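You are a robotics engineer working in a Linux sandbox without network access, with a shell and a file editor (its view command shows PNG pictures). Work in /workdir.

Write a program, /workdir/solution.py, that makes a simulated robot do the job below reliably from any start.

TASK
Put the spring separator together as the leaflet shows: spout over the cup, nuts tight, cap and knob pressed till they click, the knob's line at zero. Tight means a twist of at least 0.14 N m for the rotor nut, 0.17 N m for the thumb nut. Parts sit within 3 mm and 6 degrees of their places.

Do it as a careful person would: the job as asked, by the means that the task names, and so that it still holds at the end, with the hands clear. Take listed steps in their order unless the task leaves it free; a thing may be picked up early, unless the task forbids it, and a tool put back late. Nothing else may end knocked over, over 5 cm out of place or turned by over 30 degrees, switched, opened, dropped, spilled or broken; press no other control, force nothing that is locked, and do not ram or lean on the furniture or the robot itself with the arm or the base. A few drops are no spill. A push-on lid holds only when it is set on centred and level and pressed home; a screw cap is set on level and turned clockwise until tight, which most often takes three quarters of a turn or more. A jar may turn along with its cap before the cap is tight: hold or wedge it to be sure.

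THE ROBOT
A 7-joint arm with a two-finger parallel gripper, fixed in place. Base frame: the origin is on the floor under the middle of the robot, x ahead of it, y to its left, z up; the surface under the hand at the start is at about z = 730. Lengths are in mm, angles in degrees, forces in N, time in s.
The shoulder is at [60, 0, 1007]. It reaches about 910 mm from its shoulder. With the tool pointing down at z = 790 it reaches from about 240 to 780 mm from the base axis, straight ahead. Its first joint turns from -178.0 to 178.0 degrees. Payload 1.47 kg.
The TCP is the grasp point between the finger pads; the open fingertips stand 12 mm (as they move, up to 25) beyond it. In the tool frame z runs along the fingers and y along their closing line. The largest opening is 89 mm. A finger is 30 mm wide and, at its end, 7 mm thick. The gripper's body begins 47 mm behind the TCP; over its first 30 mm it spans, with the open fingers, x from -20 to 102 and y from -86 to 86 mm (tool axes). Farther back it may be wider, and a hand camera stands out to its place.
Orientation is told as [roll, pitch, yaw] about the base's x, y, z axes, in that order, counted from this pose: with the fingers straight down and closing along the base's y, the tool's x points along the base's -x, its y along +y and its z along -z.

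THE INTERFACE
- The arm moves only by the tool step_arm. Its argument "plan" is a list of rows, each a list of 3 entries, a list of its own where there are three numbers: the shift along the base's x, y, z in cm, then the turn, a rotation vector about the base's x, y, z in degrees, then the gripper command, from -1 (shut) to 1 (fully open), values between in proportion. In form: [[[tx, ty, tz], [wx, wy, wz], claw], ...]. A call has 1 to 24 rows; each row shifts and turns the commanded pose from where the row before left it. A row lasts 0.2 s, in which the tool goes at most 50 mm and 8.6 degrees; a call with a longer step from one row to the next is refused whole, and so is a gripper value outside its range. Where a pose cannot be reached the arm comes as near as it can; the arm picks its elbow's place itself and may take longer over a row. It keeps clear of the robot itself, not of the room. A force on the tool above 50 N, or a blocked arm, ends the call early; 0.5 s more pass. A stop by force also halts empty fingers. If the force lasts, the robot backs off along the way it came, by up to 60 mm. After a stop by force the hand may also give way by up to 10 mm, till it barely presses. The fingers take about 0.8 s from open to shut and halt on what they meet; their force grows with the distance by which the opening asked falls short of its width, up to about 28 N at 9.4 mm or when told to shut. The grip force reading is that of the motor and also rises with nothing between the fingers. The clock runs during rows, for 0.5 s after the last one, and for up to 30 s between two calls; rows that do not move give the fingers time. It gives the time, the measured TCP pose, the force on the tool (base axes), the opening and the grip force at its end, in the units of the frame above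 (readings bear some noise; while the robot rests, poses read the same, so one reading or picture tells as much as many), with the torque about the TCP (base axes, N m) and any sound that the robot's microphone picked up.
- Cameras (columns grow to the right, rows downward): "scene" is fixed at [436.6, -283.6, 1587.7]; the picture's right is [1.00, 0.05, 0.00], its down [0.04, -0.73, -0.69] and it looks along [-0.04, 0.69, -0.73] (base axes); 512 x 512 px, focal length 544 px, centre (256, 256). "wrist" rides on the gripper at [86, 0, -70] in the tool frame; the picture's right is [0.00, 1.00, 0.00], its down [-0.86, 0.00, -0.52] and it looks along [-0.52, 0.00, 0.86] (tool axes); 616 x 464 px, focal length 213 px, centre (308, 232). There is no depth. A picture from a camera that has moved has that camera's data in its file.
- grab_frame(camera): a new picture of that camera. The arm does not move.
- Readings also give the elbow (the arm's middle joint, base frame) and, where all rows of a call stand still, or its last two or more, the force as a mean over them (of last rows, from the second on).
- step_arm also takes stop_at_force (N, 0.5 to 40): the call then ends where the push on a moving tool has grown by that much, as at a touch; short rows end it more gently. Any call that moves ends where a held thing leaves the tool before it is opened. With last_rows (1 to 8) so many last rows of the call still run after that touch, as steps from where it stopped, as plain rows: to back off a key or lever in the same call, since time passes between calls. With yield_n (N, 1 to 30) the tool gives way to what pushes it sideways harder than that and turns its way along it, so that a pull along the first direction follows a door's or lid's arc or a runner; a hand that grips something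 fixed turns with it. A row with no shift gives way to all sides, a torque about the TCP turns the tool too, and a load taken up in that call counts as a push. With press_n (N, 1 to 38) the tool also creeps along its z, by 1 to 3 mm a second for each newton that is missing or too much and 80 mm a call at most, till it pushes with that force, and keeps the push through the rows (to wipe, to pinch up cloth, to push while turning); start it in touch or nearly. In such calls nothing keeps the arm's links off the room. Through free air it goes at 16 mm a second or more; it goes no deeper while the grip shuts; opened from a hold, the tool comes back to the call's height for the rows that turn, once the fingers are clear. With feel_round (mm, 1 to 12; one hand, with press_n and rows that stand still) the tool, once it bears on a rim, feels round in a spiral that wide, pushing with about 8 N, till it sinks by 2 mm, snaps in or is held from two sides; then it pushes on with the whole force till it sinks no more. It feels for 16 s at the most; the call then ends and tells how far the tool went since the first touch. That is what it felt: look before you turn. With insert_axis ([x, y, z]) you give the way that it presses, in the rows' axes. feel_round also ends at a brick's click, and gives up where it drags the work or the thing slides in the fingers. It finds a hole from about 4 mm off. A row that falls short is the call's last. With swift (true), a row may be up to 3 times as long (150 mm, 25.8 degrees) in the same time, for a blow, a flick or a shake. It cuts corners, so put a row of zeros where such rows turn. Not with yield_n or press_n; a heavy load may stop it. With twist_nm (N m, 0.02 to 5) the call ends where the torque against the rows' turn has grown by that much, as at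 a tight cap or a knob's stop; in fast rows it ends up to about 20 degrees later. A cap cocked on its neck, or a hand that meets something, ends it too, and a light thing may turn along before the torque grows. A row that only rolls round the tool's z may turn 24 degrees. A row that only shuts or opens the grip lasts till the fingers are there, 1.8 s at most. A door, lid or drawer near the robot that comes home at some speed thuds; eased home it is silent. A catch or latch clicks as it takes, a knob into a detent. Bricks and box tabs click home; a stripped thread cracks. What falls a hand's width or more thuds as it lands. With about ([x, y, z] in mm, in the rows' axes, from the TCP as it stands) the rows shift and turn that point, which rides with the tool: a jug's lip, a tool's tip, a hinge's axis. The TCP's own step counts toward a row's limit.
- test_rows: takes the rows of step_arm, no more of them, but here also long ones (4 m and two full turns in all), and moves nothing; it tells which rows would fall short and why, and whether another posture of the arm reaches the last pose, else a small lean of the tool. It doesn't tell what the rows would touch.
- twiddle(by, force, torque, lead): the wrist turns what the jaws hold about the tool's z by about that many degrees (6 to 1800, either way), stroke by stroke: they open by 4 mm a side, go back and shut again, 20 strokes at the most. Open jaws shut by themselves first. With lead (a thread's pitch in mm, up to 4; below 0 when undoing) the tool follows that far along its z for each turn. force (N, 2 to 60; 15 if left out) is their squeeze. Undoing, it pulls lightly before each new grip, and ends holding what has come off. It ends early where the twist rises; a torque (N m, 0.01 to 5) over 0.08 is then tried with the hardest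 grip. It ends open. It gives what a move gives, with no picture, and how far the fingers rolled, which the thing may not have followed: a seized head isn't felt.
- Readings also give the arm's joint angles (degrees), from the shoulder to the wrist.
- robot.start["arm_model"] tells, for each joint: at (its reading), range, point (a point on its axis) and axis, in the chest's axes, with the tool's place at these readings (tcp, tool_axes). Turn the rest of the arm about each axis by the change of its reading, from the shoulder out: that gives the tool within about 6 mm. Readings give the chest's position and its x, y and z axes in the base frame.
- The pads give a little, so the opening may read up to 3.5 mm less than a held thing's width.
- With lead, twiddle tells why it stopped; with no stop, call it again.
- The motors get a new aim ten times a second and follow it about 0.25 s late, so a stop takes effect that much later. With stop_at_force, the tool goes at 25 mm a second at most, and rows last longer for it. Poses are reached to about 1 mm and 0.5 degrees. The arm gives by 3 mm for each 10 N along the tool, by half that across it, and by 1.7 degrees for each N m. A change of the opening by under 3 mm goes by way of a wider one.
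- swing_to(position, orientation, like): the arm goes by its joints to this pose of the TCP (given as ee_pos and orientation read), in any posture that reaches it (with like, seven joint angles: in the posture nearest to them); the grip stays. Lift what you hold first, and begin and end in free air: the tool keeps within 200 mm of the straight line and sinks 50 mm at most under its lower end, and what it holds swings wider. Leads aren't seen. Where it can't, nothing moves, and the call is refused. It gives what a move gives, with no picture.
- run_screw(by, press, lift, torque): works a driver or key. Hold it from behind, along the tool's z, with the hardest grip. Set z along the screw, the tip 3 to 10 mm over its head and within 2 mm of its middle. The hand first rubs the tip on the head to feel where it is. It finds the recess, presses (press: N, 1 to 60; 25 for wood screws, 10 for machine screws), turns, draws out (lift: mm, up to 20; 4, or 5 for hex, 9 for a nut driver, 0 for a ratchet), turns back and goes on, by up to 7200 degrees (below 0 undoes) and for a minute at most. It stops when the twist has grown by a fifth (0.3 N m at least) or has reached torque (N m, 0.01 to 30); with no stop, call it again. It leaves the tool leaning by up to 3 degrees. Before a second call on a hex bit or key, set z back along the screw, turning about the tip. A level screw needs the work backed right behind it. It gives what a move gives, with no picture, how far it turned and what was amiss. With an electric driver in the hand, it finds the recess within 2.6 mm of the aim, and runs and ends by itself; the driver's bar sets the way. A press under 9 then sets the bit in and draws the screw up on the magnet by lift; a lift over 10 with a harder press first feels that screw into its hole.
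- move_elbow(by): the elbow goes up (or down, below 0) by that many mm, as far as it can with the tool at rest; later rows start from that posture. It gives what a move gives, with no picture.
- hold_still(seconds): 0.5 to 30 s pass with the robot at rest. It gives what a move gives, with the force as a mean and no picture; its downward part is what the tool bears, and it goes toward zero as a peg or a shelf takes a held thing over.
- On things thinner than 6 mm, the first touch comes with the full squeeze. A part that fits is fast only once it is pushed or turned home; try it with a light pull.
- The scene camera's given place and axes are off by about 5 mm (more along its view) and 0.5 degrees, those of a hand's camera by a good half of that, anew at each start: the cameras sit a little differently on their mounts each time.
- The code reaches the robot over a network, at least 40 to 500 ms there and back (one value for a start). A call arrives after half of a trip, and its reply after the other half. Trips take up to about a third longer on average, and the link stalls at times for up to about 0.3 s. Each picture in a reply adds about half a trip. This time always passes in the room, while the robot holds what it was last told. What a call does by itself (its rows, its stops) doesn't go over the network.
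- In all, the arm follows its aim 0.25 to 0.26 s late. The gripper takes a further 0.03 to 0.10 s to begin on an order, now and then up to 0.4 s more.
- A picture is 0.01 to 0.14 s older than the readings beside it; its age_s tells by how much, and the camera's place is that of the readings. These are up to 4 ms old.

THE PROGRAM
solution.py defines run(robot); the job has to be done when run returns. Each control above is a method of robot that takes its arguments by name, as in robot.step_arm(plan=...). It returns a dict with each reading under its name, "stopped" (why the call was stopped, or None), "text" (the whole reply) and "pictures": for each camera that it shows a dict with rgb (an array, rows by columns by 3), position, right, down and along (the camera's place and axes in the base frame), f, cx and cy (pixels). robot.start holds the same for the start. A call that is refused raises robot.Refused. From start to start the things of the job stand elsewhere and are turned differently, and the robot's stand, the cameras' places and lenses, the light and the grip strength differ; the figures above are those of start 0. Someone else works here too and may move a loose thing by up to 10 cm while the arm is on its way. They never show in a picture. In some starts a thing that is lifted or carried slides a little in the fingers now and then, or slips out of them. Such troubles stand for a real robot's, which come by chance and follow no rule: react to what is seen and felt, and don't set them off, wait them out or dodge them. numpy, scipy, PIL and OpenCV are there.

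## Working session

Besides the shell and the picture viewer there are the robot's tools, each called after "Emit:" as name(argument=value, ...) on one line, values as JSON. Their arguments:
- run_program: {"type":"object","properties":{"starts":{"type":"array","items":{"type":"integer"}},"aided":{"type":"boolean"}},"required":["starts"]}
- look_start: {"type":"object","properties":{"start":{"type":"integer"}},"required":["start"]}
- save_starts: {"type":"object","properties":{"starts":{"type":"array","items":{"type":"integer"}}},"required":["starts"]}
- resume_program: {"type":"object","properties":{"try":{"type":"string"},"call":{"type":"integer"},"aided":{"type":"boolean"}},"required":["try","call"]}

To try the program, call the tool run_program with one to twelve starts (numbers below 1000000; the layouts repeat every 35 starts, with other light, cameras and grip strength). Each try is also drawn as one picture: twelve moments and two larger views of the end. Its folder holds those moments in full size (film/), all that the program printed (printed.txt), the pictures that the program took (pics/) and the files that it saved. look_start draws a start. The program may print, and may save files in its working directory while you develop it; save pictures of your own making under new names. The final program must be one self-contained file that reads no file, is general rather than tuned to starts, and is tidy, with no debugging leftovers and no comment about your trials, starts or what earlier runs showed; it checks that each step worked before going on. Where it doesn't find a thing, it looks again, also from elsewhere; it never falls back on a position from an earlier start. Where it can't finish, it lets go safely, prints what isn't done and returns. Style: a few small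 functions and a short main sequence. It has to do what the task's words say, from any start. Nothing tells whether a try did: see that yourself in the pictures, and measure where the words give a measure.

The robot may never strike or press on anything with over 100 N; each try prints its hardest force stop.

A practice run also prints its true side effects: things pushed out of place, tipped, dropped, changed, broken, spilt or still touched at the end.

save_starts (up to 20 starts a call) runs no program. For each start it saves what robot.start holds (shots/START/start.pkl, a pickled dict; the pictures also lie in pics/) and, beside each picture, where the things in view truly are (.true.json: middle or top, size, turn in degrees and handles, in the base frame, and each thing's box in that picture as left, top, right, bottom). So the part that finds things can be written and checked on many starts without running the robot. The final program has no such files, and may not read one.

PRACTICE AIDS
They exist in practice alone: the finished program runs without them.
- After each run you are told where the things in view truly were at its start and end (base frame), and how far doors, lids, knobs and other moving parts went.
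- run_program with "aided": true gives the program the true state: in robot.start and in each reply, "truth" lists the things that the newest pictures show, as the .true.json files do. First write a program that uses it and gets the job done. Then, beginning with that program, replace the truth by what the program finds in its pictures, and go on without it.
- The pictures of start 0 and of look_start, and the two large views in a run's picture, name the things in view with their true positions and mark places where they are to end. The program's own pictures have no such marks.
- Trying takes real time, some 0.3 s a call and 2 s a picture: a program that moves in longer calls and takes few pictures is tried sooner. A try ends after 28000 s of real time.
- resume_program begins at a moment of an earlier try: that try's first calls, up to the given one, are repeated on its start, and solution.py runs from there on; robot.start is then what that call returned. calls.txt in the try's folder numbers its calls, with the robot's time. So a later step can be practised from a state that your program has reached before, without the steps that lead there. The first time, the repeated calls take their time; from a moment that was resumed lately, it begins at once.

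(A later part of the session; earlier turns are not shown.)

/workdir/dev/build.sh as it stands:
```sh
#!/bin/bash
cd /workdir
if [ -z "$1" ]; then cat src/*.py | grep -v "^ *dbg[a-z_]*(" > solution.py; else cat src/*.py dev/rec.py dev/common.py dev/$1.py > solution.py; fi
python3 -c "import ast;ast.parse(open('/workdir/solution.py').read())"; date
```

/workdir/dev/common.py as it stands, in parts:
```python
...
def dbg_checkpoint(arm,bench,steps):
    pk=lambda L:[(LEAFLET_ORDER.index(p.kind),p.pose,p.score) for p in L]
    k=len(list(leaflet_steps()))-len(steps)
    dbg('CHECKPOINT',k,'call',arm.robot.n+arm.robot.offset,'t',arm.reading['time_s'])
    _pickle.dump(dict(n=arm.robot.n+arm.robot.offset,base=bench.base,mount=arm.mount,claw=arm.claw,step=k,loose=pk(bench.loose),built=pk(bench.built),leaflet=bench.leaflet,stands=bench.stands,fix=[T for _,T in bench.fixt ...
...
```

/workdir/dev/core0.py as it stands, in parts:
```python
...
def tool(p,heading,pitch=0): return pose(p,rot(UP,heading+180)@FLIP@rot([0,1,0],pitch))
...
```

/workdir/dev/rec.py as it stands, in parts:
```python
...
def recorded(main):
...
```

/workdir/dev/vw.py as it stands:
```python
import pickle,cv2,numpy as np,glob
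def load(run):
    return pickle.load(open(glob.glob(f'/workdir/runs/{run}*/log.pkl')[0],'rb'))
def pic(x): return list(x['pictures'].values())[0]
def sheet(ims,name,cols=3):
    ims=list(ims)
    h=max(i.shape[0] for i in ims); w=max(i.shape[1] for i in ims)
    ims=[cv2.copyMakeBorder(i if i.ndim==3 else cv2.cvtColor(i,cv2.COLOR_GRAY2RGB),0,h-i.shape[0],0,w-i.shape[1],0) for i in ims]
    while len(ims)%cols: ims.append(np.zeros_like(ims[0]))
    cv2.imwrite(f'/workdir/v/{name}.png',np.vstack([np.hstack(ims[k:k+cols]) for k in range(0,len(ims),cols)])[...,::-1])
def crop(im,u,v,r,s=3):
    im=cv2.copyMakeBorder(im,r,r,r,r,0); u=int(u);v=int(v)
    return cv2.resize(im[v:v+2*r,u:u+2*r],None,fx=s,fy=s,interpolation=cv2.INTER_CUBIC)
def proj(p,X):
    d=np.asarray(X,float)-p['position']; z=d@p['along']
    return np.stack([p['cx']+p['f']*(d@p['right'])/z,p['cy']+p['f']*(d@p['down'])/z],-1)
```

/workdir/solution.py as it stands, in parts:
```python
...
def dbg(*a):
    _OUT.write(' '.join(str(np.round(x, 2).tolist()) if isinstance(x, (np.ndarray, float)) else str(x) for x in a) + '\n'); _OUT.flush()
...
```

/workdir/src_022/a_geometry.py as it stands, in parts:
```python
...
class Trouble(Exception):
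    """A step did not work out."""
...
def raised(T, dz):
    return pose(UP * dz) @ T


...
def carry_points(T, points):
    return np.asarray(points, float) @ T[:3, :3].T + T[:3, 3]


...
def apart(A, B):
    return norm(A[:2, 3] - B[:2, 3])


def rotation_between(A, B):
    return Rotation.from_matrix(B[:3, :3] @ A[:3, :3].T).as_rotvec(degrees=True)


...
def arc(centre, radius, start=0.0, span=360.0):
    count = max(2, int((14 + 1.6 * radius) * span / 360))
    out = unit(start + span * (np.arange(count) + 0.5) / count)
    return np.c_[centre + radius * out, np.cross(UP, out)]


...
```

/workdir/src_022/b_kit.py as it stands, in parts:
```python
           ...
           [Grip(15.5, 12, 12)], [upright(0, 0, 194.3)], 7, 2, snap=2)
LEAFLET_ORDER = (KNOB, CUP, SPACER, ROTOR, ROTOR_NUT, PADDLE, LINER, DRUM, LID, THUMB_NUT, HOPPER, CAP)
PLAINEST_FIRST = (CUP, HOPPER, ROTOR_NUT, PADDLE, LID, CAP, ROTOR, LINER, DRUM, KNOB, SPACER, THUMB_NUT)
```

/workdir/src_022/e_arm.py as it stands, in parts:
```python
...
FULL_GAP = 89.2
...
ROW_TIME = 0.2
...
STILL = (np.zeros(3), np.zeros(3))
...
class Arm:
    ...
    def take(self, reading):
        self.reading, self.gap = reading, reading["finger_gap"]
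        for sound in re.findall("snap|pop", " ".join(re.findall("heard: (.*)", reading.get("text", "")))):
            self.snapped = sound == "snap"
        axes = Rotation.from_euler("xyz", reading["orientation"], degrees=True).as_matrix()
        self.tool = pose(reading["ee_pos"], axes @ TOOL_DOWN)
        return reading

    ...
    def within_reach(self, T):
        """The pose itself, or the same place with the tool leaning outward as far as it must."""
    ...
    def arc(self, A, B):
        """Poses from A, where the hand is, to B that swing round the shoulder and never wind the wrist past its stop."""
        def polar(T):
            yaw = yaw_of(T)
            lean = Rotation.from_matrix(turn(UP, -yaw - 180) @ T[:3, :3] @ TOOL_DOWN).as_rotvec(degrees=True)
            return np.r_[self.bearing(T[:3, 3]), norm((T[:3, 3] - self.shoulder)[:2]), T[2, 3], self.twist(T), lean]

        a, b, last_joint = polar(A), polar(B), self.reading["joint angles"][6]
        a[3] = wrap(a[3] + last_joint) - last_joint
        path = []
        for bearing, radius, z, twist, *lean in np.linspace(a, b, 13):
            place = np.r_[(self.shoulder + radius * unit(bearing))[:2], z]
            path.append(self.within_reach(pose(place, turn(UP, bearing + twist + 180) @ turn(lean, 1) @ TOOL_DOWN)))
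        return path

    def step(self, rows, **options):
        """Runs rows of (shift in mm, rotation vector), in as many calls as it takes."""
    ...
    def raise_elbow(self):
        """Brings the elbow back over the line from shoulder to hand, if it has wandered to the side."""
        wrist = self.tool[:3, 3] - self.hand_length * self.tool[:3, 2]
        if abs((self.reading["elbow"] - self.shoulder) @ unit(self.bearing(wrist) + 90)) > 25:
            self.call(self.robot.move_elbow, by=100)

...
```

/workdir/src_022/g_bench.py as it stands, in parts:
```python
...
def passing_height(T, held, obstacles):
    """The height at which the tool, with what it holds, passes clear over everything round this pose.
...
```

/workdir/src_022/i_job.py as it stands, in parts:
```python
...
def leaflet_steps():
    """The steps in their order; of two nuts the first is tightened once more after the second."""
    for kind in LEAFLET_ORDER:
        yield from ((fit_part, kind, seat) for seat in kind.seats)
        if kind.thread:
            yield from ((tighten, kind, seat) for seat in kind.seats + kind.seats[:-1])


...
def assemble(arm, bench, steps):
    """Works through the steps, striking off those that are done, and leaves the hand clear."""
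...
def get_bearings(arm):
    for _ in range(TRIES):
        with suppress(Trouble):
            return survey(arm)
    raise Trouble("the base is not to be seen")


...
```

```bash
cd /workdir; python3 - <<'E'
import re
s=open('src/e_arm.py').read()
a='"""Poses from A, where the hand is, to B that swing round the shoulder and never wind the wrist past its stop."""'
b='"""Poses from the hand\'s present one, A, to B; they swing round the shoulder and spare the wrist\'s stop."""'
assert a in s
open('src/e_arm.py','w').write(s.replace(a,b))
E
dev/build.sh; awk 'length>120' solution.py | wc -l; grep -c dbg solution.py; wc -l solution.py
grep -il "crack" runs/0[12]*/dbg.txt | head
cat > dev/slips.py <<'E'
import glob,re,json,pickle,numpy as np
for d in sorted(glob.glob('/workdir/runs/01[479]_start*')+glob.glob('/workdir/runs/02*_start*')):
    try: L=open(d+'/dbg.txt').read().split('\n'); s=pickle.load(open(d+'/state_0.pkl','rb'))
    except Exception: continue
    B=np.linalg.inv(s['base']); kind=None; out=[]
    for i,l in enumerate(L):
        if l.startswith('PLAN'): kind=' '.join(w for w in l.split()[1:4] if not re.match(r'-?\d',w))
        m=re.match(r'\s+#\d+ .* t([\d.]+) p(\[.*?\])',l)
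        if m: t,p=float(m[1]),np.array(json.loads(m[2]))
        if l.startswith('gap'): t0,p0=t,p
        if m and 'left the tool' in l or (l.startswith('TROUBLE') and 'slipped' in l and 'left the tool' not in L[i-1]):
            q=(B@np.r_[p,1])[:3]; out.append(f'{kind} dt{t-t0:.1f} d{np.linalg.norm((p-p0)[:2]):.0f} up{p[2]-p0[2]:.0f} at{np.round(q).astype(int).tolist()}')
    if out: print(d[-11:],' | '.join(out))
E
dev/py slips.py
```

```text
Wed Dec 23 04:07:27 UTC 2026
0
0
1709 solution.py
/014_start0 rotor nut dt5.0 d65 up175 at[-252, -184, 209]
/014_start3 knob dt7.0 d261 up175 at[62, -106, 207] | knob dt13.4 d82 up59 at[61, -103, 91]
014_start34 drum dt4.0 d19 up176 at[-187, -20, 264]
/014_start4 rotor dt4.7 d64 up176 at[-116, -70, 216] | drum dt4.2 d7 up174 at[-257, 17, 265]
/014_start7 liner dt4.3 d45 up175 at[-315, -168, 226]
/014_start8 paddle dt2.6 d5 up45 at[88, -253, 90]
017_start10 rotor nut dt4.7 d128 up69 at[-82, -65, 103] | liner dt2.6 d1 up12 at[-277, -148, 64]
017_start24 paddle dt3.6 d54 up25 at[116, -201, 70] | paddle dt3.6 d36 up46 at[155, -222, 90]
019_start45 spacer dt4.4 d64 up40 at[-160, -172, 67]
019_start47 liner dt3.8 d79 up20 at[-277, -141, 72]
019_start53 paddle dt7.0 d203 up111 at[100, -70, 155] | paddle dt5.2 d57 up22 at[190, -190, 67]
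019_start54 spacer dt5.1 d91 up39 at[-124, -144, 65] | paddle dt8.1 d238 up133 at[99, -43, 178]
019_start55 paddle dt6.1 d159 up37 at[139, -75, 81] | paddle dt4.6 d64 up41 at[159, -153, 85]
019_start57 lid dt5.3 d58 up74 at[141, 71, 110]
020_start36 paddle dt3.1 d2 up27 at[156, -252, 71] | paddle dt5.7 d135 up77 at[59, -104, 122] | paddle dt2.9 d0 up12 at[64, -225, 58] | drum dt4.8 d49 up105 at[-183, 35, 194]
020_start38 drum dt21.9 d159 up192 at[-147, 35, 280]
020_start39 knob dt11.0 d199 up43 at[60, -105, 73]
020_start42 rotor dt4.2 d21 up116 at[-154, -23, 156]
021_start38 paddle dt4.0 d64 up23 at[226, -200, 67] | paddle dt4.3 d73 up42 at[249, -195, 87]
021_start39 rotor nut dt4.6 d78 up18 at[-155, -169, 50]
021_start67 rotor dt4.0 d52 up79 at[-125, 66, 122] | rotor nut dt6.3 d148 up62 at[-73, -111, 94]
022_start68 paddle dt3.9 d46 up42 at[139, -192, 86]
022_start71 liner dt7.4 d166 up139 at[-229, -87, 189]
022_start73 paddle dt4.6 d91 up25 at[210, -175, 70]
```

Emit:
run_program(starts=[76,77,78,79,80,81,82,83,84,85,86,87])

```text
start 76: the program ran to its end; ended at 1224 s after 604 calls; force stops 0; side effects: none; picture: runs/023_start76/film.png
truly, at the start (base frame, mm): spacer ring middle [247.0, 365.0, 735.0], turned 147.0 degrees; rotor middle [236.0, 541.0, 743.0], turned -8.0 degrees; rotor paddle middle [346.0, 245.0, 749.0], turned 38.0 degrees; rotor paddle middle [366.0, 220.0, 749.0], turned 38.0 degrees; rotor paddle middle [386.0, 195.0, 749.0], turned 38.0 degrees; rotor paddle middle [406.0, 170.0, 749.0], turned 38.0 degrees; liner ring middle [67.0, 585.0, 750.0], turned -158.0 degrees; catch cup middle [433.0, 299.0, 750.0], turned -45.0 degrees; separator drum middle [338.0, 685.0, 774.0], turned -176.0 degrees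; drum lid middle [634.0, 383.0, 744.0], turned -32.0 degrees; hopper middle [598.0, 200.0, 756.0], turned -41.0 degrees; rotor nut middle [140.0, 495.0, 741.0], turned -21.0 degrees; thumb nut middle [495.0, 360.0, 738.0], turned 105.0 degrees; thumb nut middle [548.0, 312.0, 738.0], turned 131.0 degrees; hopper cap middle [514.0, 246.0, 742.0], turned -131.0 degrees; speed knob middle [472.0, 105.0, 738.0], turned -37.0 degrees
truly, at the end (base frame, mm): rotor middle [438.0, 488.0, 806.0], turned -45.0 degrees; rotor paddle middle [460.0, 467.0, 812.0], turned -45.0 degrees; liner ring middle [438.0, 488.0, 800.0], turned -157.0 degrees; catch cup middle [366.0, 416.0, 766.0], turned -45.0 degrees; separator drum middle [423.0, 473.0, 824.0], turned -46.0 degrees; drum lid middle [438.0, 488.0, 877.0], turned -46.0 degrees; hopper middle [438.0, 488.0, 904.0], turned -11.0 degrees; thumb nut middle [390.0, 536.0, 882.0], turned 87.0 degrees; thumb nut middle [486.0, 440.0, 882.0], turned 154.0 degrees; hopper cap middle [438.0, 488.0, 936.0], turned -116.0 degrees; speed knob middle [407.0, 372.0, 755.0], turned -44.0 degrees; separator base middle [413.0, 463.0, 808.0], turned -45.0 degrees; paddle rest middle [376.0, 208.0, 736.0], turned -52.0 degrees
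the separator is together

start 77: the program ran to its end; ended at 1537 s after 754 calls; force stops 0; side effects: none; picture: runs/023_start77/film.png
truly, at the start (base frame, mm): spacer ring middle [203.0, 412.0, 735.0], turned -2.0 degrees; rotor middle [258.0, 623.0, 743.0], turned -29.0 degrees; rotor paddle middle [288.0, 349.0, 749.0], turned 44.0 degrees; rotor paddle middle [311.0, 326.0, 749.0], turned 44.0 degrees; rotor paddle middle [333.0, 303.0, 749.0], turned 44.0 degrees; rotor paddle middle [355.0, 280.0, 749.0], turned 44.0 degrees; liner ring middle [64.0, 633.0, 750.0], turned 49.0 degrees; catch cup middle [409.0, 337.0, 750.0], turned -35.0 degrees; separator drum middle [177.0, 761.0, 774.0], turned 160.0 degrees; drum lid middle [619.0, 397.0, 744.0], turned -37.0 degrees; hopper middle [430.0, 136.0, 756.0], turned 57.0 degrees; rotor nut middle [112.0, 487.0, 741.0], turned -13.0 degrees; thumb nut middle [460.0, 400.0, 738.0], turned -58.0 degrees; thumb nut middle [474.0, 299.0, 738.0], turned -31.0 degrees; hopper cap middle [390.0, 222.0, 742.0], turned 145.0 degrees; speed knob middle [534.0, 222.0, 738.0], turned -86.0 degrees
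truly, at the end (base frame, mm): rotor middle [403.0, 523.0, 806.0], turned -135.0 degrees; rotor paddle middle [424.0, 502.0, 812.0], turned -45.0 degrees; liner ring middle [403.0, 523.0, 800.0], turned 49.0 degrees; catch cup middle [331.0, 451.0, 766.0], turned -21.0 degrees; separator drum middle [387.0, 508.0, 824.0], turned -45.0 degrees; drum lid middle [402.0, 524.0, 877.0], turned -45.0 degrees; hopper middle [402.0, 524.0, 904.0], turned 105.0 degrees; rotor nut middle [403.0, 523.0, 830.0], turned 17.0 degrees; thumb nut middle [451.0, 475.0, 882.0], turned 107.0 degrees; thumb nut middle [355.0, 571.0, 882.0], turned -29.0 degrees; hopper cap middle [403.0, 524.0, 937.0], turned 175.0 degrees; speed knob middle [372.0, 407.0, 755.0], turned -46.0 degrees; separator base middle [377.0, 498.0, 808.0], turned -45.0 degrees; paddle rest middle [321.0, 315.0, 736.0], turned -46.0 degrees; separator leaflet middle [497.0, 777.0, 863.0], turned -46.0 degrees
paddle: it has slipped out
thumb nut: it has slipped out
the separator is together

start 78: the program ran to its end; ended at 1188 s after 599 calls; force stops 0; side effects: none; picture: runs/023_start78/film.png
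truly, at the start (base frame, mm): spacer ring middle [96.0, 564.0, 735.0], turned -15.0 degrees; rotor middle [201.0, 664.0, 743.0], turned -50.0 degrees; rotor paddle middle [200.0, 355.0, 749.0], turned 49.0 degrees; rotor paddle middle [225.0, 334.0, 749.0], turned 49.0 degrees; rotor paddle middle [249.0, 313.0, 749.0], turned 49.0 degrees; rotor paddle middle [273.0, 292.0, 749.0], turned 49.0 degrees; liner ring middle [-6.0, 646.0, 750.0], turned -42.0 degrees; catch cup middle [295.0, 358.0, 750.0], turned -132.0 degrees; separator drum middle [272.0, 776.0, 774.0], turned 40.0 degrees; drum lid middle [614.0, 450.0, 744.0], turned -54.0 degrees; hopper middle [536.0, 276.0, 756.0], turned -41.0 degrees; rotor nut middle [92.0, 484.0, 741.0], turned 111.0 degrees; thumb nut middle [479.0, 500.0, 738.0], turned -52.0 degrees; thumb nut middle [489.0, 432.0, 738.0], turned 101.0 degrees; hopper cap middle [360.0, 301.0, 742.0], turned -50.0 degrees; speed knob middle [468.0, 213.0, 738.0], turned 132.0 degrees
truly, at the end (base frame, mm): rotor middle [368.0, 559.0, 806.0], turned 45.0 degrees; liner ring middle [367.0, 558.0, 800.0], turned -56.0 degrees; catch cup middle [295.0, 486.0, 766.0], turned -131.0 degrees; separator drum middle [351.0, 544.0, 824.0], turned -45.0 degrees; drum lid middle [368.0, 559.0, 877.0], turned -45.0 degrees; hopper middle [367.0, 558.0, 904.0], turned -12.0 degrees; thumb nut middle [415.0, 511.0, 882.0], turned -100.0 degrees; thumb nut middle [319.0, 607.0, 882.0], turned 91.0 degrees; hopper cap middle [367.0, 558.0, 936.0], turned -34.0 degrees; speed knob middle [336.0, 443.0, 755.0], turned -45.0 degrees; separator base middle [342.0, 533.0, 808.0], turned -45.0 degrees; paddle rest middle [238.0, 323.0, 736.0],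 turned -41.0 degrees
the separator is together

start 79: the program ran to its end; ended at 1152 s after 578 calls; force stops 0; side effects: none; picture: runs/023_start79/film.png
truly, at the start (base frame, mm): spacer ring middle [212.0, 427.0, 735.0], turned 146.0 degrees; rotor middle [150.0, 641.0, 743.0], turned 129.0 degrees; rotor paddle middle [355.0, 289.0, 749.0], turned 29.0 degrees; rotor paddle middle [371.0, 261.0, 749.0], turned 29.0 degrees; rotor paddle middle [386.0, 233.0, 749.0], turned 29.0 degrees; rotor paddle middle [402.0, 205.0, 749.0], turned 29.0 degrees; liner ring middle [-14.0, 689.0, 750.0], turned -68.0 degrees; catch cup middle [328.0, 379.0, 750.0], turned -49.0 degrees; separator drum middle [235.0, 807.0, 774.0], turned -4.0 degrees; drum lid middle [533.0, 506.0, 744.0], turned -30.0 degrees; hopper middle [497.0, 356.0, 756.0], turned -57.0 degrees; rotor nut middle [85.0, 527.0, 741.0], turned -63.0 degrees; thumb nut middle [391.0, 473.0, 738.0], turned -109.0 degrees; thumb nut middle [461.0, 431.0, 738.0], turned -40.0 degrees; hopper cap middle [397.0, 338.0, 742.0], turned 46.0 degrees; speed knob middle [463.0, 264.0, 738.0], turned 10.0 degrees
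truly, at the end (base frame, mm): rotor middle [332.0, 594.0, 806.0], turned 135.0 degrees; rotor paddle middle [310.0, 573.0, 812.0], turned 45.0 degrees; liner ring middle [333.0, 594.0, 800.0], turned -82.0 degrees; catch cup middle [260.0, 522.0, 766.0], turned -49.0 degrees; separator drum middle [318.0, 578.0, 824.0], turned -45.0 degrees; drum lid middle [332.0, 593.0, 877.0], turned -45.0 degrees; hopper middle [331.0, 593.0, 904.0], turned -42.0 degrees; thumb nut middle [284.0, 642.0, 882.0], turned -124.0 degrees; thumb nut middle [380.0, 546.0, 882.0], turned -31.0 degrees; hopper cap middle [331.0, 593.0, 937.0], turned 61.0 degrees; speed knob middle [301.0, 478.0, 755.0], turned -45.0 degrees; separator base middle [307.0, 568.0, 808.0], turned -45.0 degrees; paddle rest middle [379.0, 247.0, 736.0], turned -61.0 degrees
the separator is together

start 80: the program ran to its end; ended at 1530 s after 754 calls; force stops 0; side effects: none; picture: runs/023_start80/film.png
truly, at the start (base frame, mm): spacer ring middle [248.0, 499.0, 735.0], turned -33.0 degrees; rotor middle [405.0, 369.0, 743.0], turned 33.0 degrees; rotor paddle middle [493.0, 238.0, 749.0], turned 63.0 degrees; rotor paddle middle [521.0, 224.0, 749.0], turned 63.0 degrees; rotor paddle middle [550.0, 209.0, 749.0], turned 63.0 degrees; rotor paddle middle [578.0, 195.0, 749.0], turned 63.0 degrees; liner ring middle [196.0, 627.0, 750.0], turned -30.0 degrees; catch cup middle [575.0, 345.0, 750.0], turned -39.0 degrees; separator drum middle [402.0, 679.0, 774.0], turned -96.0 degrees; drum lid middle [789.0, 401.0, 744.0], turned -39.0 degrees; hopper middle [722.0, 284.0, 756.0], turned 0.0 degrees; rotor nut middle [311.0, 523.0, 741.0], turned -159.0 degrees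; thumb nut middle [618.0, 400.0, 738.0], turned 154.0 degrees; thumb nut middle [645.0, 327.0, 738.0], turned 98.0 degrees; hopper cap middle [604.0, 268.0, 742.0], turned -41.0 degrees; speed knob middle [630.0, 128.0, 738.0], turned 23.0 degrees
truly, at the end (base frame, mm): rotor middle [545.0, 523.0, 806.0], turned -45.0 degrees; liner ring middle [544.0, 523.0, 800.0], turned -22.0 degrees; catch cup middle [472.0, 451.0, 766.0], turned -12.0 degrees; separator drum middle [529.0, 508.0, 824.0], turned -43.0 degrees; drum lid middle [545.0, 524.0, 877.0], turned -45.0 degrees; hopper middle [544.0, 523.0, 904.0], turned 15.0 degrees; thumb nut middle [496.0, 571.0, 882.0], turned 140.0 degrees; thumb nut middle [592.0, 475.0, 882.0], turned 108.0 degrees; hopper cap middle [544.0, 523.0, 936.0], turned -24.0 degrees; speed knob middle [513.0, 407.0, 755.0], turned -43.0 degrees; separator base middle [519.0, 498.0, 808.0], turned -45.0 degrees; paddle rest middle [539.0, 214.0, 736.0], turned -28.0 degrees
rotor: it is not where it was
liner: it has slipped out
the separator is together

start 81: the program ran to its end; ended at 1540 s after 696 calls; force stops 0; side effects: none; picture: runs/023_start81/film.png
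truly, at the start (base frame, mm): spacer ring middle [266.0, 459.0, 735.0], turned -59.0 degrees; rotor middle [367.0, 375.0, 743.0], turned 122.0 degrees; rotor paddle middle [447.0, 281.0, 749.0], turned 35.0 degrees; rotor paddle middle [465.0, 254.0, 749.0], turned 35.0 degrees; rotor paddle middle [483.0, 228.0, 749.0], turned 35.0 degrees; rotor paddle middle [501.0, 201.0, 749.0], turned 35.0 degrees; liner ring middle [296.0, 571.0, 750.0], turned 54.0 degrees; catch cup middle [533.0, 317.0, 750.0], turned 149.0 degrees; separator drum middle [373.0, 754.0, 774.0], turned 177.0 degrees; drum lid middle [773.0, 388.0, 744.0], turned -75.0 degrees; hopper middle [725.0, 240.0, 756.0], turned -27.0 degrees; rotor nut middle [202.0, 542.0, 741.0], turned -125.0 degrees; thumb nut middle [601.0, 340.0, 738.0], turned 81.0 degrees; thumb nut middle [668.0, 461.0, 738.0], turned -47.0 degrees; hopper cap middle [619.0, 251.0, 742.0], turned -45.0 degrees; speed knob middle [541.0, 173.0, 738.0], turned -29.0 degrees
truly, at the end (base frame, mm): rotor middle [545.0, 523.0, 806.0], turned 135.0 degrees; liner ring middle [544.0, 522.0, 800.0], turned 70.0 degrees; catch cup middle [472.0, 451.0, 766.0], turned 165.0 degrees; separator drum middle [529.0, 507.0, 824.0], turned -46.0 degrees; drum lid middle [544.0, 522.0, 877.0], turned -45.0 degrees; hopper middle [544.0, 523.0, 904.0], turned 2.0 degrees; thumb nut middle [496.0, 571.0, 882.0], turned 83.0 degrees; thumb nut middle [592.0, 475.0, 882.0], turned -83.0 degrees; hopper cap middle [544.0, 523.0, 937.0], turned -16.0 degrees; speed knob middle [513.0, 407.0, 755.0], turned -44.0 degrees; separator base middle [519.0, 498.0, 808.0], turned -45.0 degrees; paddle rest middle [473.0, 242.0, 736.0], turned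 -55.0 degrees
cap: it is not where it was
the separator is together

start 82: the program ran to its end; ended at 1150 s after 576 calls; force stops 0; side effects: none; picture: runs/023_start82/film.png
truly, at the start (base frame, mm): spacer ring middle [451.0, 208.0, 735.0], turned 73.0 degrees; rotor middle [607.0, 351.0, 743.0], turned -69.0 degrees; rotor paddle middle [460.0, 15.0, 749.0], turned 15.0 degrees; rotor paddle middle [469.0, -16.0, 749.0], turned 15.0 degrees; rotor paddle middle [477.0, -47.0, 749.0], turned 15.0 degrees; rotor paddle middle [486.0, -78.0, 749.0], turned 15.0 degrees; liner ring middle [549.0, 490.0, 750.0], turned 155.0 degrees; catch cup middle [491.0, 109.0, 750.0], turned 27.0 degrees; separator drum middle [770.0, 442.0, 774.0], turned -155.0 degrees; drum lid middle [872.0, -99.0, 744.0], turned -177.0 degrees; hopper middle [719.0, -102.0, 756.0], turned -97.0 degrees; rotor nut middle [451.0, 451.0, 741.0], turned 88.0 degrees; thumb nut middle [627.0, 46.0, 738.0], turned -81.0 degrees; thumb nut middle [747.0, 45.0, 738.0], turned 155.0 degrees; hopper cap middle [594.0, -53.0, 742.0], turned -72.0 degrees; speed knob middle [689.0, -14.0, 738.0], turned 93.0 degrees
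truly, at the end (base frame, mm): rotor middle [705.0, 184.0, 806.0], turned -90.0 degrees; rotor paddle middle [674.0, 184.0, 812.0], turned 0.0 degrees; liner ring middle [704.0, 184.0, 800.0], turned 155.0 degrees; catch cup middle [603.0, 185.0, 766.0], turned 27.0 degrees; separator drum middle [683.0, 184.0, 824.0], turned -90.0 degrees; drum lid middle [704.0, 184.0, 877.0], turned -90.0 degrees; hopper middle [704.0, 184.0, 904.0], turned -68.0 degrees; thumb nut middle [705.0, 117.0, 882.0], turned -52.0 degrees; thumb nut middle [705.0, 253.0, 882.0], turned 133.0 degrees; hopper cap middle [704.0, 184.0, 936.0], turned -58.0 degrees; speed knob middle [601.0, 125.0, 755.0], turned -90.0 degrees; separator base middle [669.0, 185.0, 808.0], turned -90.0 degrees; paddle rest middle [473.0, -32.0, 736.0], turned -75.0 degrees
the separator is together

start 83: the program ran to its end; ended at 1190 s after 630 calls; force stops 0; side effects: none; picture: runs/023_start83/film.png
truly, at the start (base frame, mm): spacer ring middle [122.0, 452.0, 735.0], turned -59.0 degrees; rotor middle [80.0, 539.0, 743.0], turned -51.0 degrees; rotor paddle middle [295.0, 328.0, 749.0], turned 22.0 degrees; rotor paddle middle [307.0, 298.0, 749.0], turned 22.0 degrees; rotor paddle middle [319.0, 268.0, 749.0], turned 22.0 degrees; rotor paddle middle [331.0, 239.0, 749.0], turned 22.0 degrees; liner ring middle [59.0, 764.0, 750.0], turned -38.0 degrees; catch cup middle [338.0, 401.0, 750.0], turned -107.0 degrees; separator drum middle [226.0, 736.0, 774.0], turned -40.0 degrees; drum lid middle [520.0, 490.0, 744.0], turned -32.0 degrees; hopper middle [466.0, 337.0, 756.0], turned -55.0 degrees; rotor nut middle [153.0, 488.0, 741.0], turned -130.0 degrees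; thumb nut middle [412.0, 450.0, 738.0], turned 97.0 degrees; thumb nut middle [399.0, 363.0, 738.0], turned -72.0 degrees; hopper cap middle [425.0, 238.0, 742.0], turned 39.0 degrees; speed knob middle [530.0, 306.0, 738.0], turned -145.0 degrees
truly, at the end (base frame, mm): rotor middle [332.0, 594.0, 806.0], turned -45.0 degrees; liner ring middle [332.0, 595.0, 800.0], turned -53.0 degrees; catch cup middle [260.0, 522.0, 766.0], turned -107.0 degrees; separator drum middle [317.0, 580.0, 824.0], turned -46.0 degrees; drum lid middle [332.0, 594.0, 877.0], turned -45.0 degrees; hopper middle [331.0, 594.0, 904.0], turned -40.0 degrees; thumb nut middle [380.0, 546.0, 882.0], turned 133.0 degrees; thumb nut middle [284.0, 642.0, 882.0], turned 160.0 degrees; hopper cap middle [331.0, 594.0, 937.0], turned 70.0 degrees; speed knob middle [301.0, 478.0, 755.0], turned -45.0 degrees; separator base middle [307.0, 569.0, 808.0], turned -45.0 degrees; paddle rest middle [312.0, 284.0, 736.0], turned -67.0 degrees
liner: it is not where it was
the separator is together

start 84: the program ran to its end; ended at 1106 s after 575 calls; force stops 0; side effects: none; picture: runs/023_start84/film.png
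truly, at the start (base frame, mm): spacer ring middle [164.0, 399.0, 735.0], turned 47.0 degrees; rotor middle [138.0, 562.0, 743.0], turned -33.0 degrees; rotor paddle middle [260.0, 313.0, 749.0], turned 12.0 degrees; rotor paddle middle [267.0, 281.0, 749.0], turned 12.0 degrees; rotor paddle middle [274.0, 250.0, 749.0], turned 12.0 degrees; rotor paddle middle [281.0, 219.0, 749.0], turned 12.0 degrees; liner ring middle [10.0, 635.0, 750.0], turned 31.0 degrees; catch cup middle [368.0, 323.0, 750.0], turned 118.0 degrees; separator drum middle [203.0, 713.0, 774.0], turned 17.0 degrees; drum lid middle [566.0, 391.0, 744.0], turned 66.0 degrees; hopper middle [396.0, 100.0, 756.0], turned 169.0 degrees; rotor nut middle [87.0, 465.0, 741.0], turned -58.0 degrees; thumb nut middle [443.0, 435.0, 738.0], turned -79.0 degrees; thumb nut middle [443.0, 296.0, 738.0], turned 120.0 degrees; hopper cap middle [480.0, 236.0, 742.0], turned 109.0 degrees; speed knob middle [325.0, 178.0, 738.0], turned -71.0 degrees
truly, at the end (base frame, mm): rotor middle [332.0, 523.0, 806.0], turned -44.0 degrees; rotor paddle middle [311.0, 502.0, 812.0], turned 45.0 degrees; liner ring middle [332.0, 523.0, 800.0], turned 17.0 degrees; catch cup middle [260.0, 451.0, 766.0], turned 133.0 degrees; separator drum middle [317.0, 508.0, 824.0], turned -46.0 degrees; drum lid middle [331.0, 523.0, 877.0], turned 135.0 degrees; hopper middle [331.0, 524.0, 904.0], turned -143.0 degrees; thumb nut middle [380.0, 475.0, 882.0], turned -99.0 degrees; thumb nut middle [284.0, 571.0, 882.0], turned 99.0 degrees; hopper cap middle [332.0, 524.0, 937.0], turned 139.0 degrees; speed knob middle [301.0, 407.0, 755.0], turned -46.0 degrees; separator base middle [307.0, 498.0, 808.0], turned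 -45.0 degrees; paddle rest middle [271.0, 266.0, 736.0], turned -77.0 degrees
the separator is together

start 85: the program ran to its end; ended at 1080 s after 583 calls; force stops 0; side effects: none; picture: runs/023_start85/film.png
truly, at the start (base frame, mm): spacer ring middle [238.0, 416.0, 735.0], turned 69.0 degrees; rotor middle [280.0, 585.0, 743.0], turned 31.0 degrees; rotor paddle middle [384.0, 255.0, 749.0], turned 46.0 degrees; rotor paddle middle [407.0, 233.0, 749.0], turned 46.0 degrees; rotor paddle middle [430.0, 210.0, 749.0], turned 46.0 degrees; rotor paddle middle [453.0, 188.0, 749.0], turned 46.0 degrees; liner ring middle [172.0, 675.0, 750.0], turned -143.0 degrees; catch cup middle [283.0, 292.0, 750.0], turned -51.0 degrees; separator drum middle [315.0, 755.0, 774.0], turned -120.0 degrees; drum lid middle [655.0, 351.0, 744.0], turned -37.0 degrees; hopper middle [612.0, 237.0, 756.0], turned -45.0 degrees; rotor nut middle [168.0, 483.0, 741.0], turned 12.0 degrees; thumb nut middle [497.0, 356.0, 738.0], turned -52.0 degrees; thumb nut middle [564.0, 281.0, 738.0], turned -17.0 degrees; hopper cap middle [510.0, 218.0, 742.0], turned -42.0 degrees; speed knob middle [563.0, 187.0, 738.0], turned -36.0 degrees
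truly, at the end (base frame, mm): rotor middle [438.0, 488.0, 806.0], turned 45.0 degrees; rotor paddle middle [416.0, 467.0, 812.0], turned 45.0 degrees; liner ring middle [437.0, 488.0, 800.0], turned -142.0 degrees; catch cup middle [366.0, 416.0, 766.0], turned -67.0 degrees; separator drum middle [423.0, 474.0, 824.0], turned -45.0 degrees; drum lid middle [437.0, 488.0, 877.0], turned -45.0 degrees; hopper middle [437.0, 488.0, 904.0], turned -30.0 degrees; thumb nut middle [390.0, 536.0, 882.0], turned -67.0 degrees; thumb nut middle [486.0, 440.0, 882.0], turned 54.0 degrees; hopper cap middle [438.0, 489.0, 937.0], turned -27.0 degrees; speed knob middle [407.0, 372.0, 755.0], turned -44.0 degrees; separator base middle [413.0, 463.0, 808.0], turned -45.0 degrees; paddle rest middle [417.0, 223.0, 736.0], turned -44.0 degrees
the separator is together

start 86: the program ran to its end; ended at 1182 s after 624 calls; force stops 0; side effects: none; picture: runs/023_start86/film.png
truly, at the start (base frame, mm): spacer ring middle [406.0, 231.0, 735.0], turned 62.0 degrees; rotor middle [500.0, 353.0, 743.0], turned -86.0 degrees; rotor paddle middle [359.0, 114.0, 749.0], turned 7.0 degrees; rotor paddle middle [363.0, 82.0, 749.0], turned 7.0 degrees; rotor paddle middle [367.0, 51.0, 749.0], turned 7.0 degrees; rotor paddle middle [371.0, 19.0, 749.0], turned 7.0 degrees; liner ring middle [449.0, 487.0, 750.0], turned 95.0 degrees; catch cup middle [439.0, 35.0, 750.0], turned -5.0 degrees; separator drum middle [684.0, 442.0, 774.0], turned -54.0 degrees; drum lid middle [684.0, -65.0, 744.0], turned 89.0 degrees; hopper middle [576.0, -126.0, 756.0], turned -80.0 degrees; rotor nut middle [355.0, 256.0, 741.0], turned 153.0 degrees; thumb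 nut middle [429.0, 134.0, 738.0], turned -50.0 degrees; thumb nut middle [601.0, 49.0, 738.0], turned 115.0 degrees; hopper cap middle [467.0, -50.0, 742.0], turned -148.0 degrees; speed knob middle [451.0, -130.0, 738.0], turned 128.0 degrees
truly, at the end (base frame, mm): rotor middle [605.0, 185.0, 806.0], turned -90.0 degrees; rotor paddle middle [605.0, 154.0, 812.0], turned -90.0 degrees; rotor paddle middle [605.0, 215.0, 812.0], turned 90.0 degrees; liner ring middle [604.0, 185.0, 800.0], turned 81.0 degrees; catch cup middle [502.0, 185.0, 766.0], turned -2.0 degrees; separator drum middle [583.0, 185.0, 824.0], turned -90.0 degrees; drum lid middle [605.0, 185.0, 877.0], turned 90.0 degrees; hopper middle [605.0, 184.0, 904.0], turned -50.0 degrees; rotor nut middle [605.0, 185.0, 830.0], turned -177.0 degrees; thumb nut middle [605.0, 253.0, 882.0], turned -69.0 degrees; thumb nut middle [605.0, 117.0, 882.0], turned 79.0 degrees; hopper cap middle [605.0, 184.0, 937.0], turned -133.0 degrees; speed knob middle [501.0, 125.0, 755.0], turned -91.0 degrees; separator base middle [569.0, 185.0, 808.0], turned -90.0 degrees; paddle rest middle [365.0, 66.0, 736.0], turned -83.0 degrees
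cup: it is not where it was
the separator is together

start 87: the program ran to its end; ended at 1168 s after 623 calls; force stops 0; side effects: none; picture: runs/023_start87/film.png
truly, at the start (base frame, mm): spacer ring middle [217.0, 546.0, 735.0], turned -39.0 degrees; rotor middle [280.0, 317.0, 743.0], turned 93.0 degrees; rotor paddle middle [407.0, 168.0, 749.0], turned 40.0 degrees; rotor paddle middle [428.0, 144.0, 749.0], turned 40.0 degrees; rotor paddle middle [449.0, 119.0, 749.0], turned 40.0 degrees; rotor paddle middle [469.0, 95.0, 749.0], turned 40.0 degrees; liner ring middle [84.0, 569.0, 750.0], turned -45.0 degrees; catch cup middle [413.0, 263.0, 750.0], turned -55.0 degrees; separator drum middle [293.0, 706.0, 774.0], turned 107.0 degrees; drum lid middle [692.0, 409.0, 744.0], turned 115.0 degrees; hopper middle [633.0, 244.0, 756.0], turned -47.0 degrees; rotor nut middle [187.0, 409.0, 741.0], turned -113.0 degrees; thumb nut middle [494.0, 330.0, 738.0], turned -18.0 degrees; thumb nut middle [544.0, 388.0, 738.0], turned 110.0 degrees; hopper cap middle [507.0, 194.0, 742.0], turned -42.0 degrees; speed knob middle [552.0, 262.0, 738.0], turned -143.0 degrees
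truly, at the end (base frame, mm): rotor middle [439.0, 488.0, 806.0], turned 135.0 degrees; liner ring middle [438.0, 488.0, 800.0], turned -45.0 degrees; catch cup middle [366.0, 416.0, 766.0], turned -41.0 degrees; separator drum middle [423.0, 472.0, 824.0], turned -45.0 degrees; drum lid middle [438.0, 488.0, 877.0], turned 135.0 degrees; hopper middle [438.0, 488.0, 904.0], turned -31.0 degrees; thumb nut middle [390.0, 536.0, 882.0], turned -21.0 degrees; thumb nut middle [486.0, 440.0, 882.0], turned 148.0 degrees; hopper cap middle [439.0, 488.0, 937.0], turned -27.0 degrees; speed knob middle [407.0, 372.0, 755.0], turned -45.0 degrees; separator base middle [413.0, 463.0, 808.0], turned -45.0 degrees; paddle rest middle [439.0, 131.0, 736.0], turned -50.0 degrees
rotor nut: it is not where it was
the separator is together
```

```bash
cd /workdir; cp solution.py final_023.py; cp -r src src_023; ls runs/023_start77 runs/023_start77/film
```

```text
runs/023_start77:
calls.txt
film
film.png
pics
printed.txt
solution.py

runs/023_start77/film:
00_0s.png
01_37s.png
02_106s.png
03_159s.png
04_258s.png
05_360s.png
06_552s.png
07_754s.png
08_933s.png
09_1091s.png
10_1347s.png
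11_1537s.png
```

View /workdir/runs/023_start77/film.png

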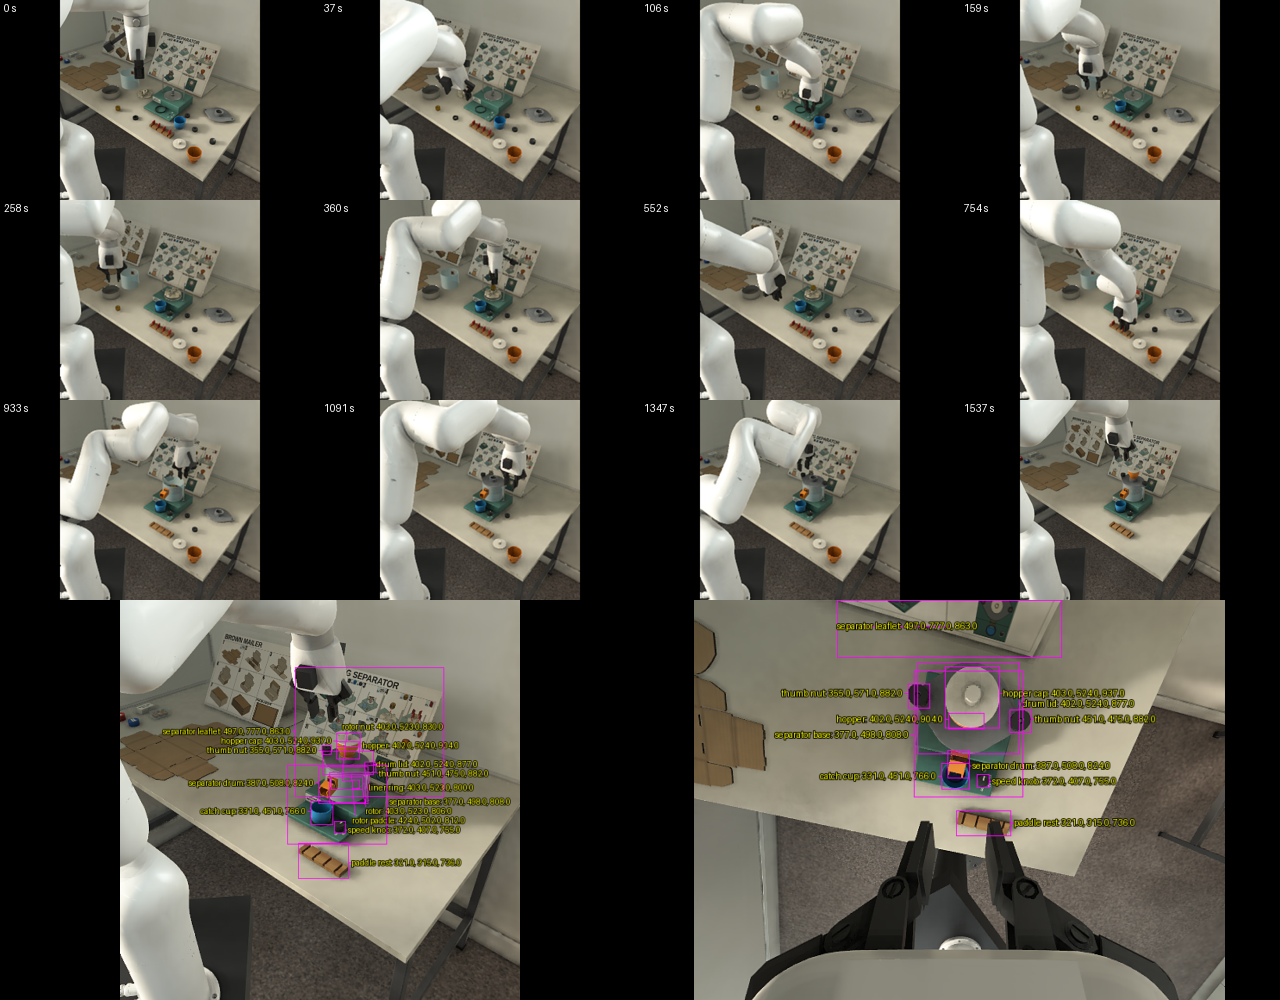

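```bash
cd /workdir; ls v | head -60 | tr '\n' ' '; cat dev/lib.py; head -5 runs/023_start77/calls.txt | cut -c1-300; df -h /workdir | tail -1
```

```text
a.png b.png chart.png knob.png leaf0.png p2.png s34.png sc0.png sc12.png sc18.png sc6.png import glob,pickle,json,sys
def dbg(*a): pass
dbg_truth=dbg_checkpoint=dbg_lie=dbg
exec(''.join(open(f).read() for f in sorted(glob.glob('/workdir/src/*.py'))))
from vw import sheet,crop,load,pic
def truth(i):
    t={}
    for c in ['scene','wrist']:
        for x in json.load(open(f'/workdir/shots/{i%35}/pics/000_{c}.true.json'))['things']: t[(x['name'],tuple(x['centre']))]=x
    return list(t.values())
def overlay(view,items,s=1,screens=()):
    im=cv2.resize(view.image.astype(np.uint8),None,fx=s,fy=s,interpolation=cv2.INTER_CUBIC)
    for sh,T in items:
        P,n=visible_edges(sh,T,view,view.camera,screens)
        for p in view.pixels(carry_points(T,P)): cv2.circle(im,tuple(((p+.5)*s*16-8).astype(int)),int(8*max(1,s*.5)),(0,255,0),-1,cv2.LINE_AA,4)
    return im
def rec(run):
    L=pickle.load(open(glob.glob(f'/workdir/runs/{run}*/rec.pkl')[0],'rb'))
    for e in L:
        if 'pic' in e: e['pic']['rgb']=cv2.imdecode(e['pic']['rgb'],1)
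    return L
def views_of(L,mount=np.eye(4)):
    V=[];gap=89.;C=[];T=None
    for e in L:
        gap=e.get('finger_gap',gap)
        if 'ee_pos' in e: T=pose(e['ee_pos'],Rotation.from_euler('xyz',e['orientation'],degrees=True).as_matrix()@TOOL_DOWN)
        if 'pic' in e:
            C.append(carry_points(inv(T),e['pic']['position']) if T is not None and e['args']['camera']=='wrist' else (86.37,0,-69.93)); v=View(e['pic'],mount,np.median(C,0),gap if e['args']['camera']=='wrist' else None); v.n=e['n']; v.truth=e.get('truth'); V.append(v)
    return V
def state(run,k): return pickle.load(open(glob.glob(f'/workdir/runs/{run}*/state_{k}.pkl')[0],'rb'))
1 0.1 s grab_frame
2 6.9 s step_arm
3 8.2 s step_arm
4 8.5 s grab_frame
5 15.4 s step_arm
/dev/vda        252G  8.2G   73G  11% /
```

View /workdir/v/leaf0.png

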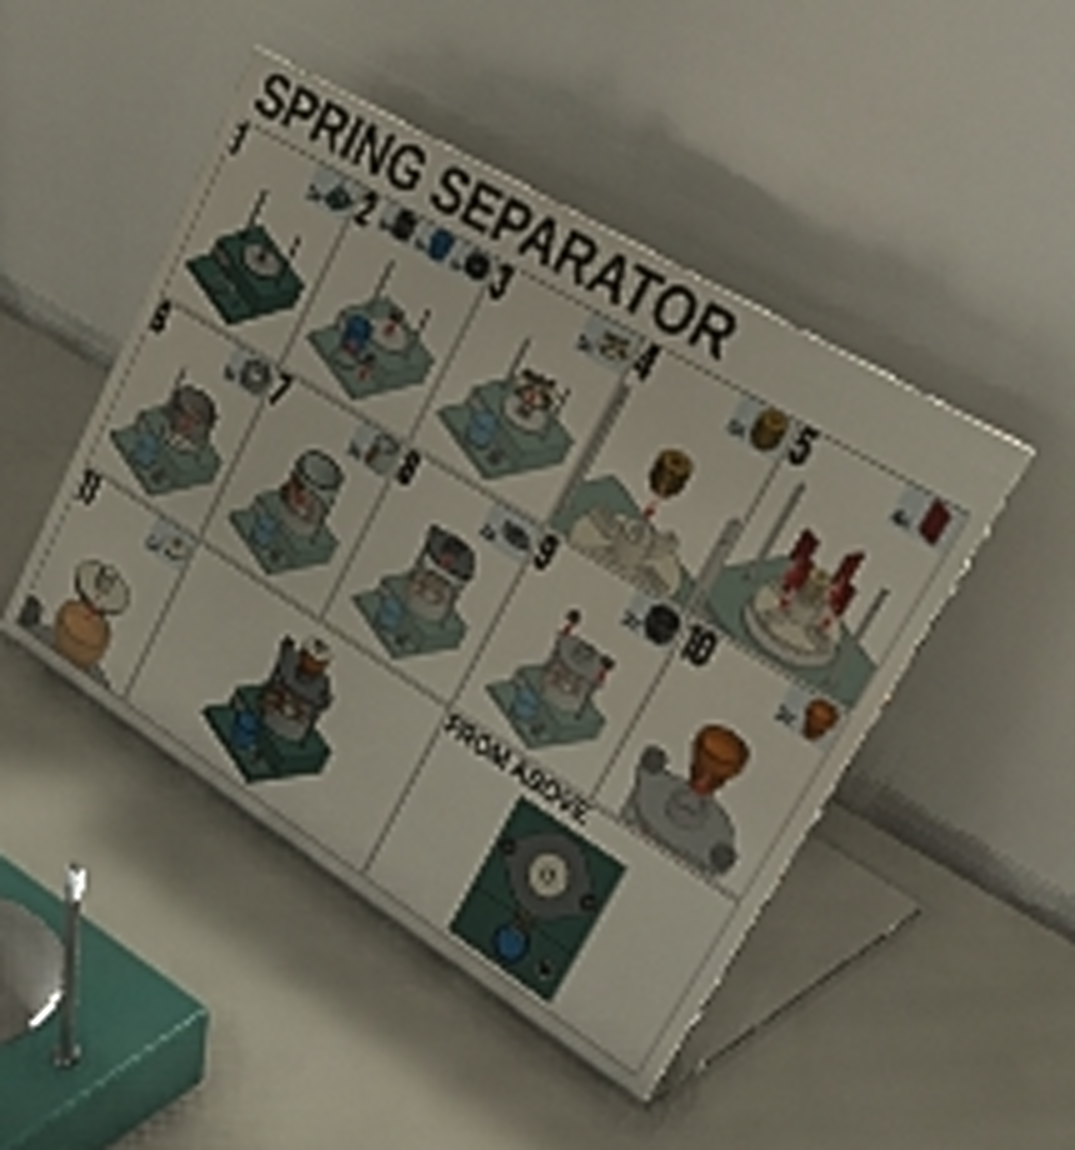

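```bash
cd /workdir; sed -i 's/^LEAFLET_ORDER = (KNOB, CUP, SPACER, ROTOR,/LEAFLET_ORDER = (SPACER, CUP, KNOB, ROTOR,/' src/b_kit.py; grep -n "^LEAFLET_ORDER" src/b_kit.py
cat > dev/drop.py <<'E'
PATIENCE=3000
_carry=carry; _DROPS={}
def carry(arm,bench,held,target):
    kind=held.part.kind; key=(kind.name,sum(p.kind is kind for p in bench.built))
    if key not in _DROPS or apart(target,bench.base)>190: return _carry(arm,bench,held,target)
    frac=_DROPS.pop(key)
    path, obstacles = arm.arc(arm.aim, target), bench.obstacles(held.part)
    heights = [arm.aim[2, 3], *(passing_height(T, held, obstacles) for T in path), target[2, 3]]
    path=[arm.within_reach(raised(T, max(heights[k:k + 3]) - T[2, 3])) for k, T in enumerate(path)]
    arm.raise_elbow(); rows,last=[],arm.aim
    for T in path:
        shift, spin = T[:3, 3] - last[:3, 3], rotation_between(last, T)
        count = max(1, int(np.ceil(max(norm(shift) / 100, norm(spin) / 41.5) / ROW_TIME)))
        rows += [(shift / count, spin / count)] * count; last=T
    k=int(frac*len(rows)); rows=(rows+[STILL]*3)[:k+3]; c=2*(arm.gap+7)/FULL_GAP-1
    plan=[[[float(v)/10 for v in s],[float(v) for v in w],-1.0 if i<k else float(c)] for i,(s,w) in enumerate(rows)]
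    if len(plan)>24: arm.take(arm.robot.step_arm(plan=plan[:-8][:24])); plan=plan[len(plan[:-8][:24]):]
    arm.take(arm.robot.step_arm(plan=plan[:24])); arm.aim=arm.tool; arm.claw=float(c); arm.step([STILL]*4)
    dbg('DROP',kind.name.replace(' ','_'),carry_points(inv(bench.base),arm.tool[:3,3]).round())
    raise Trouble('it has slipped out')
def main(robot):
    arm=Arm(robot); bench=get_bearings(arm); steps=[s for s in leaflet_steps() if s[0] is fit_part]
    dbg_checkpoint(arm,bench,steps)
    rng=np.random.default_rng(int(abs(bench.base[:2,3]).sum()*1000))
    keys=[(k.name,i) for k in LEAFLET_ORDER for i in range(len(k.seats))]
    for j in rng.permutation(len(keys))[:6]: _DROPS[keys[j]]=rng.uniform(0.35,0.9)
    dbg('DROPS',_DROPS)
    assemble(arm,bench,steps); print('left',[s[1].name for s in steps])
run=recorded(main)
E
dev/build.sh drop
```

```text
131:LEAFLET_ORDER = (SPACER, CUP, KNOB, ROTOR, ROTOR_NUT, PADDLE, LINER, DRUM, LID, THUMB_NUT, HOPPER, CAP)
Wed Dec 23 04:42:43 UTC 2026
```

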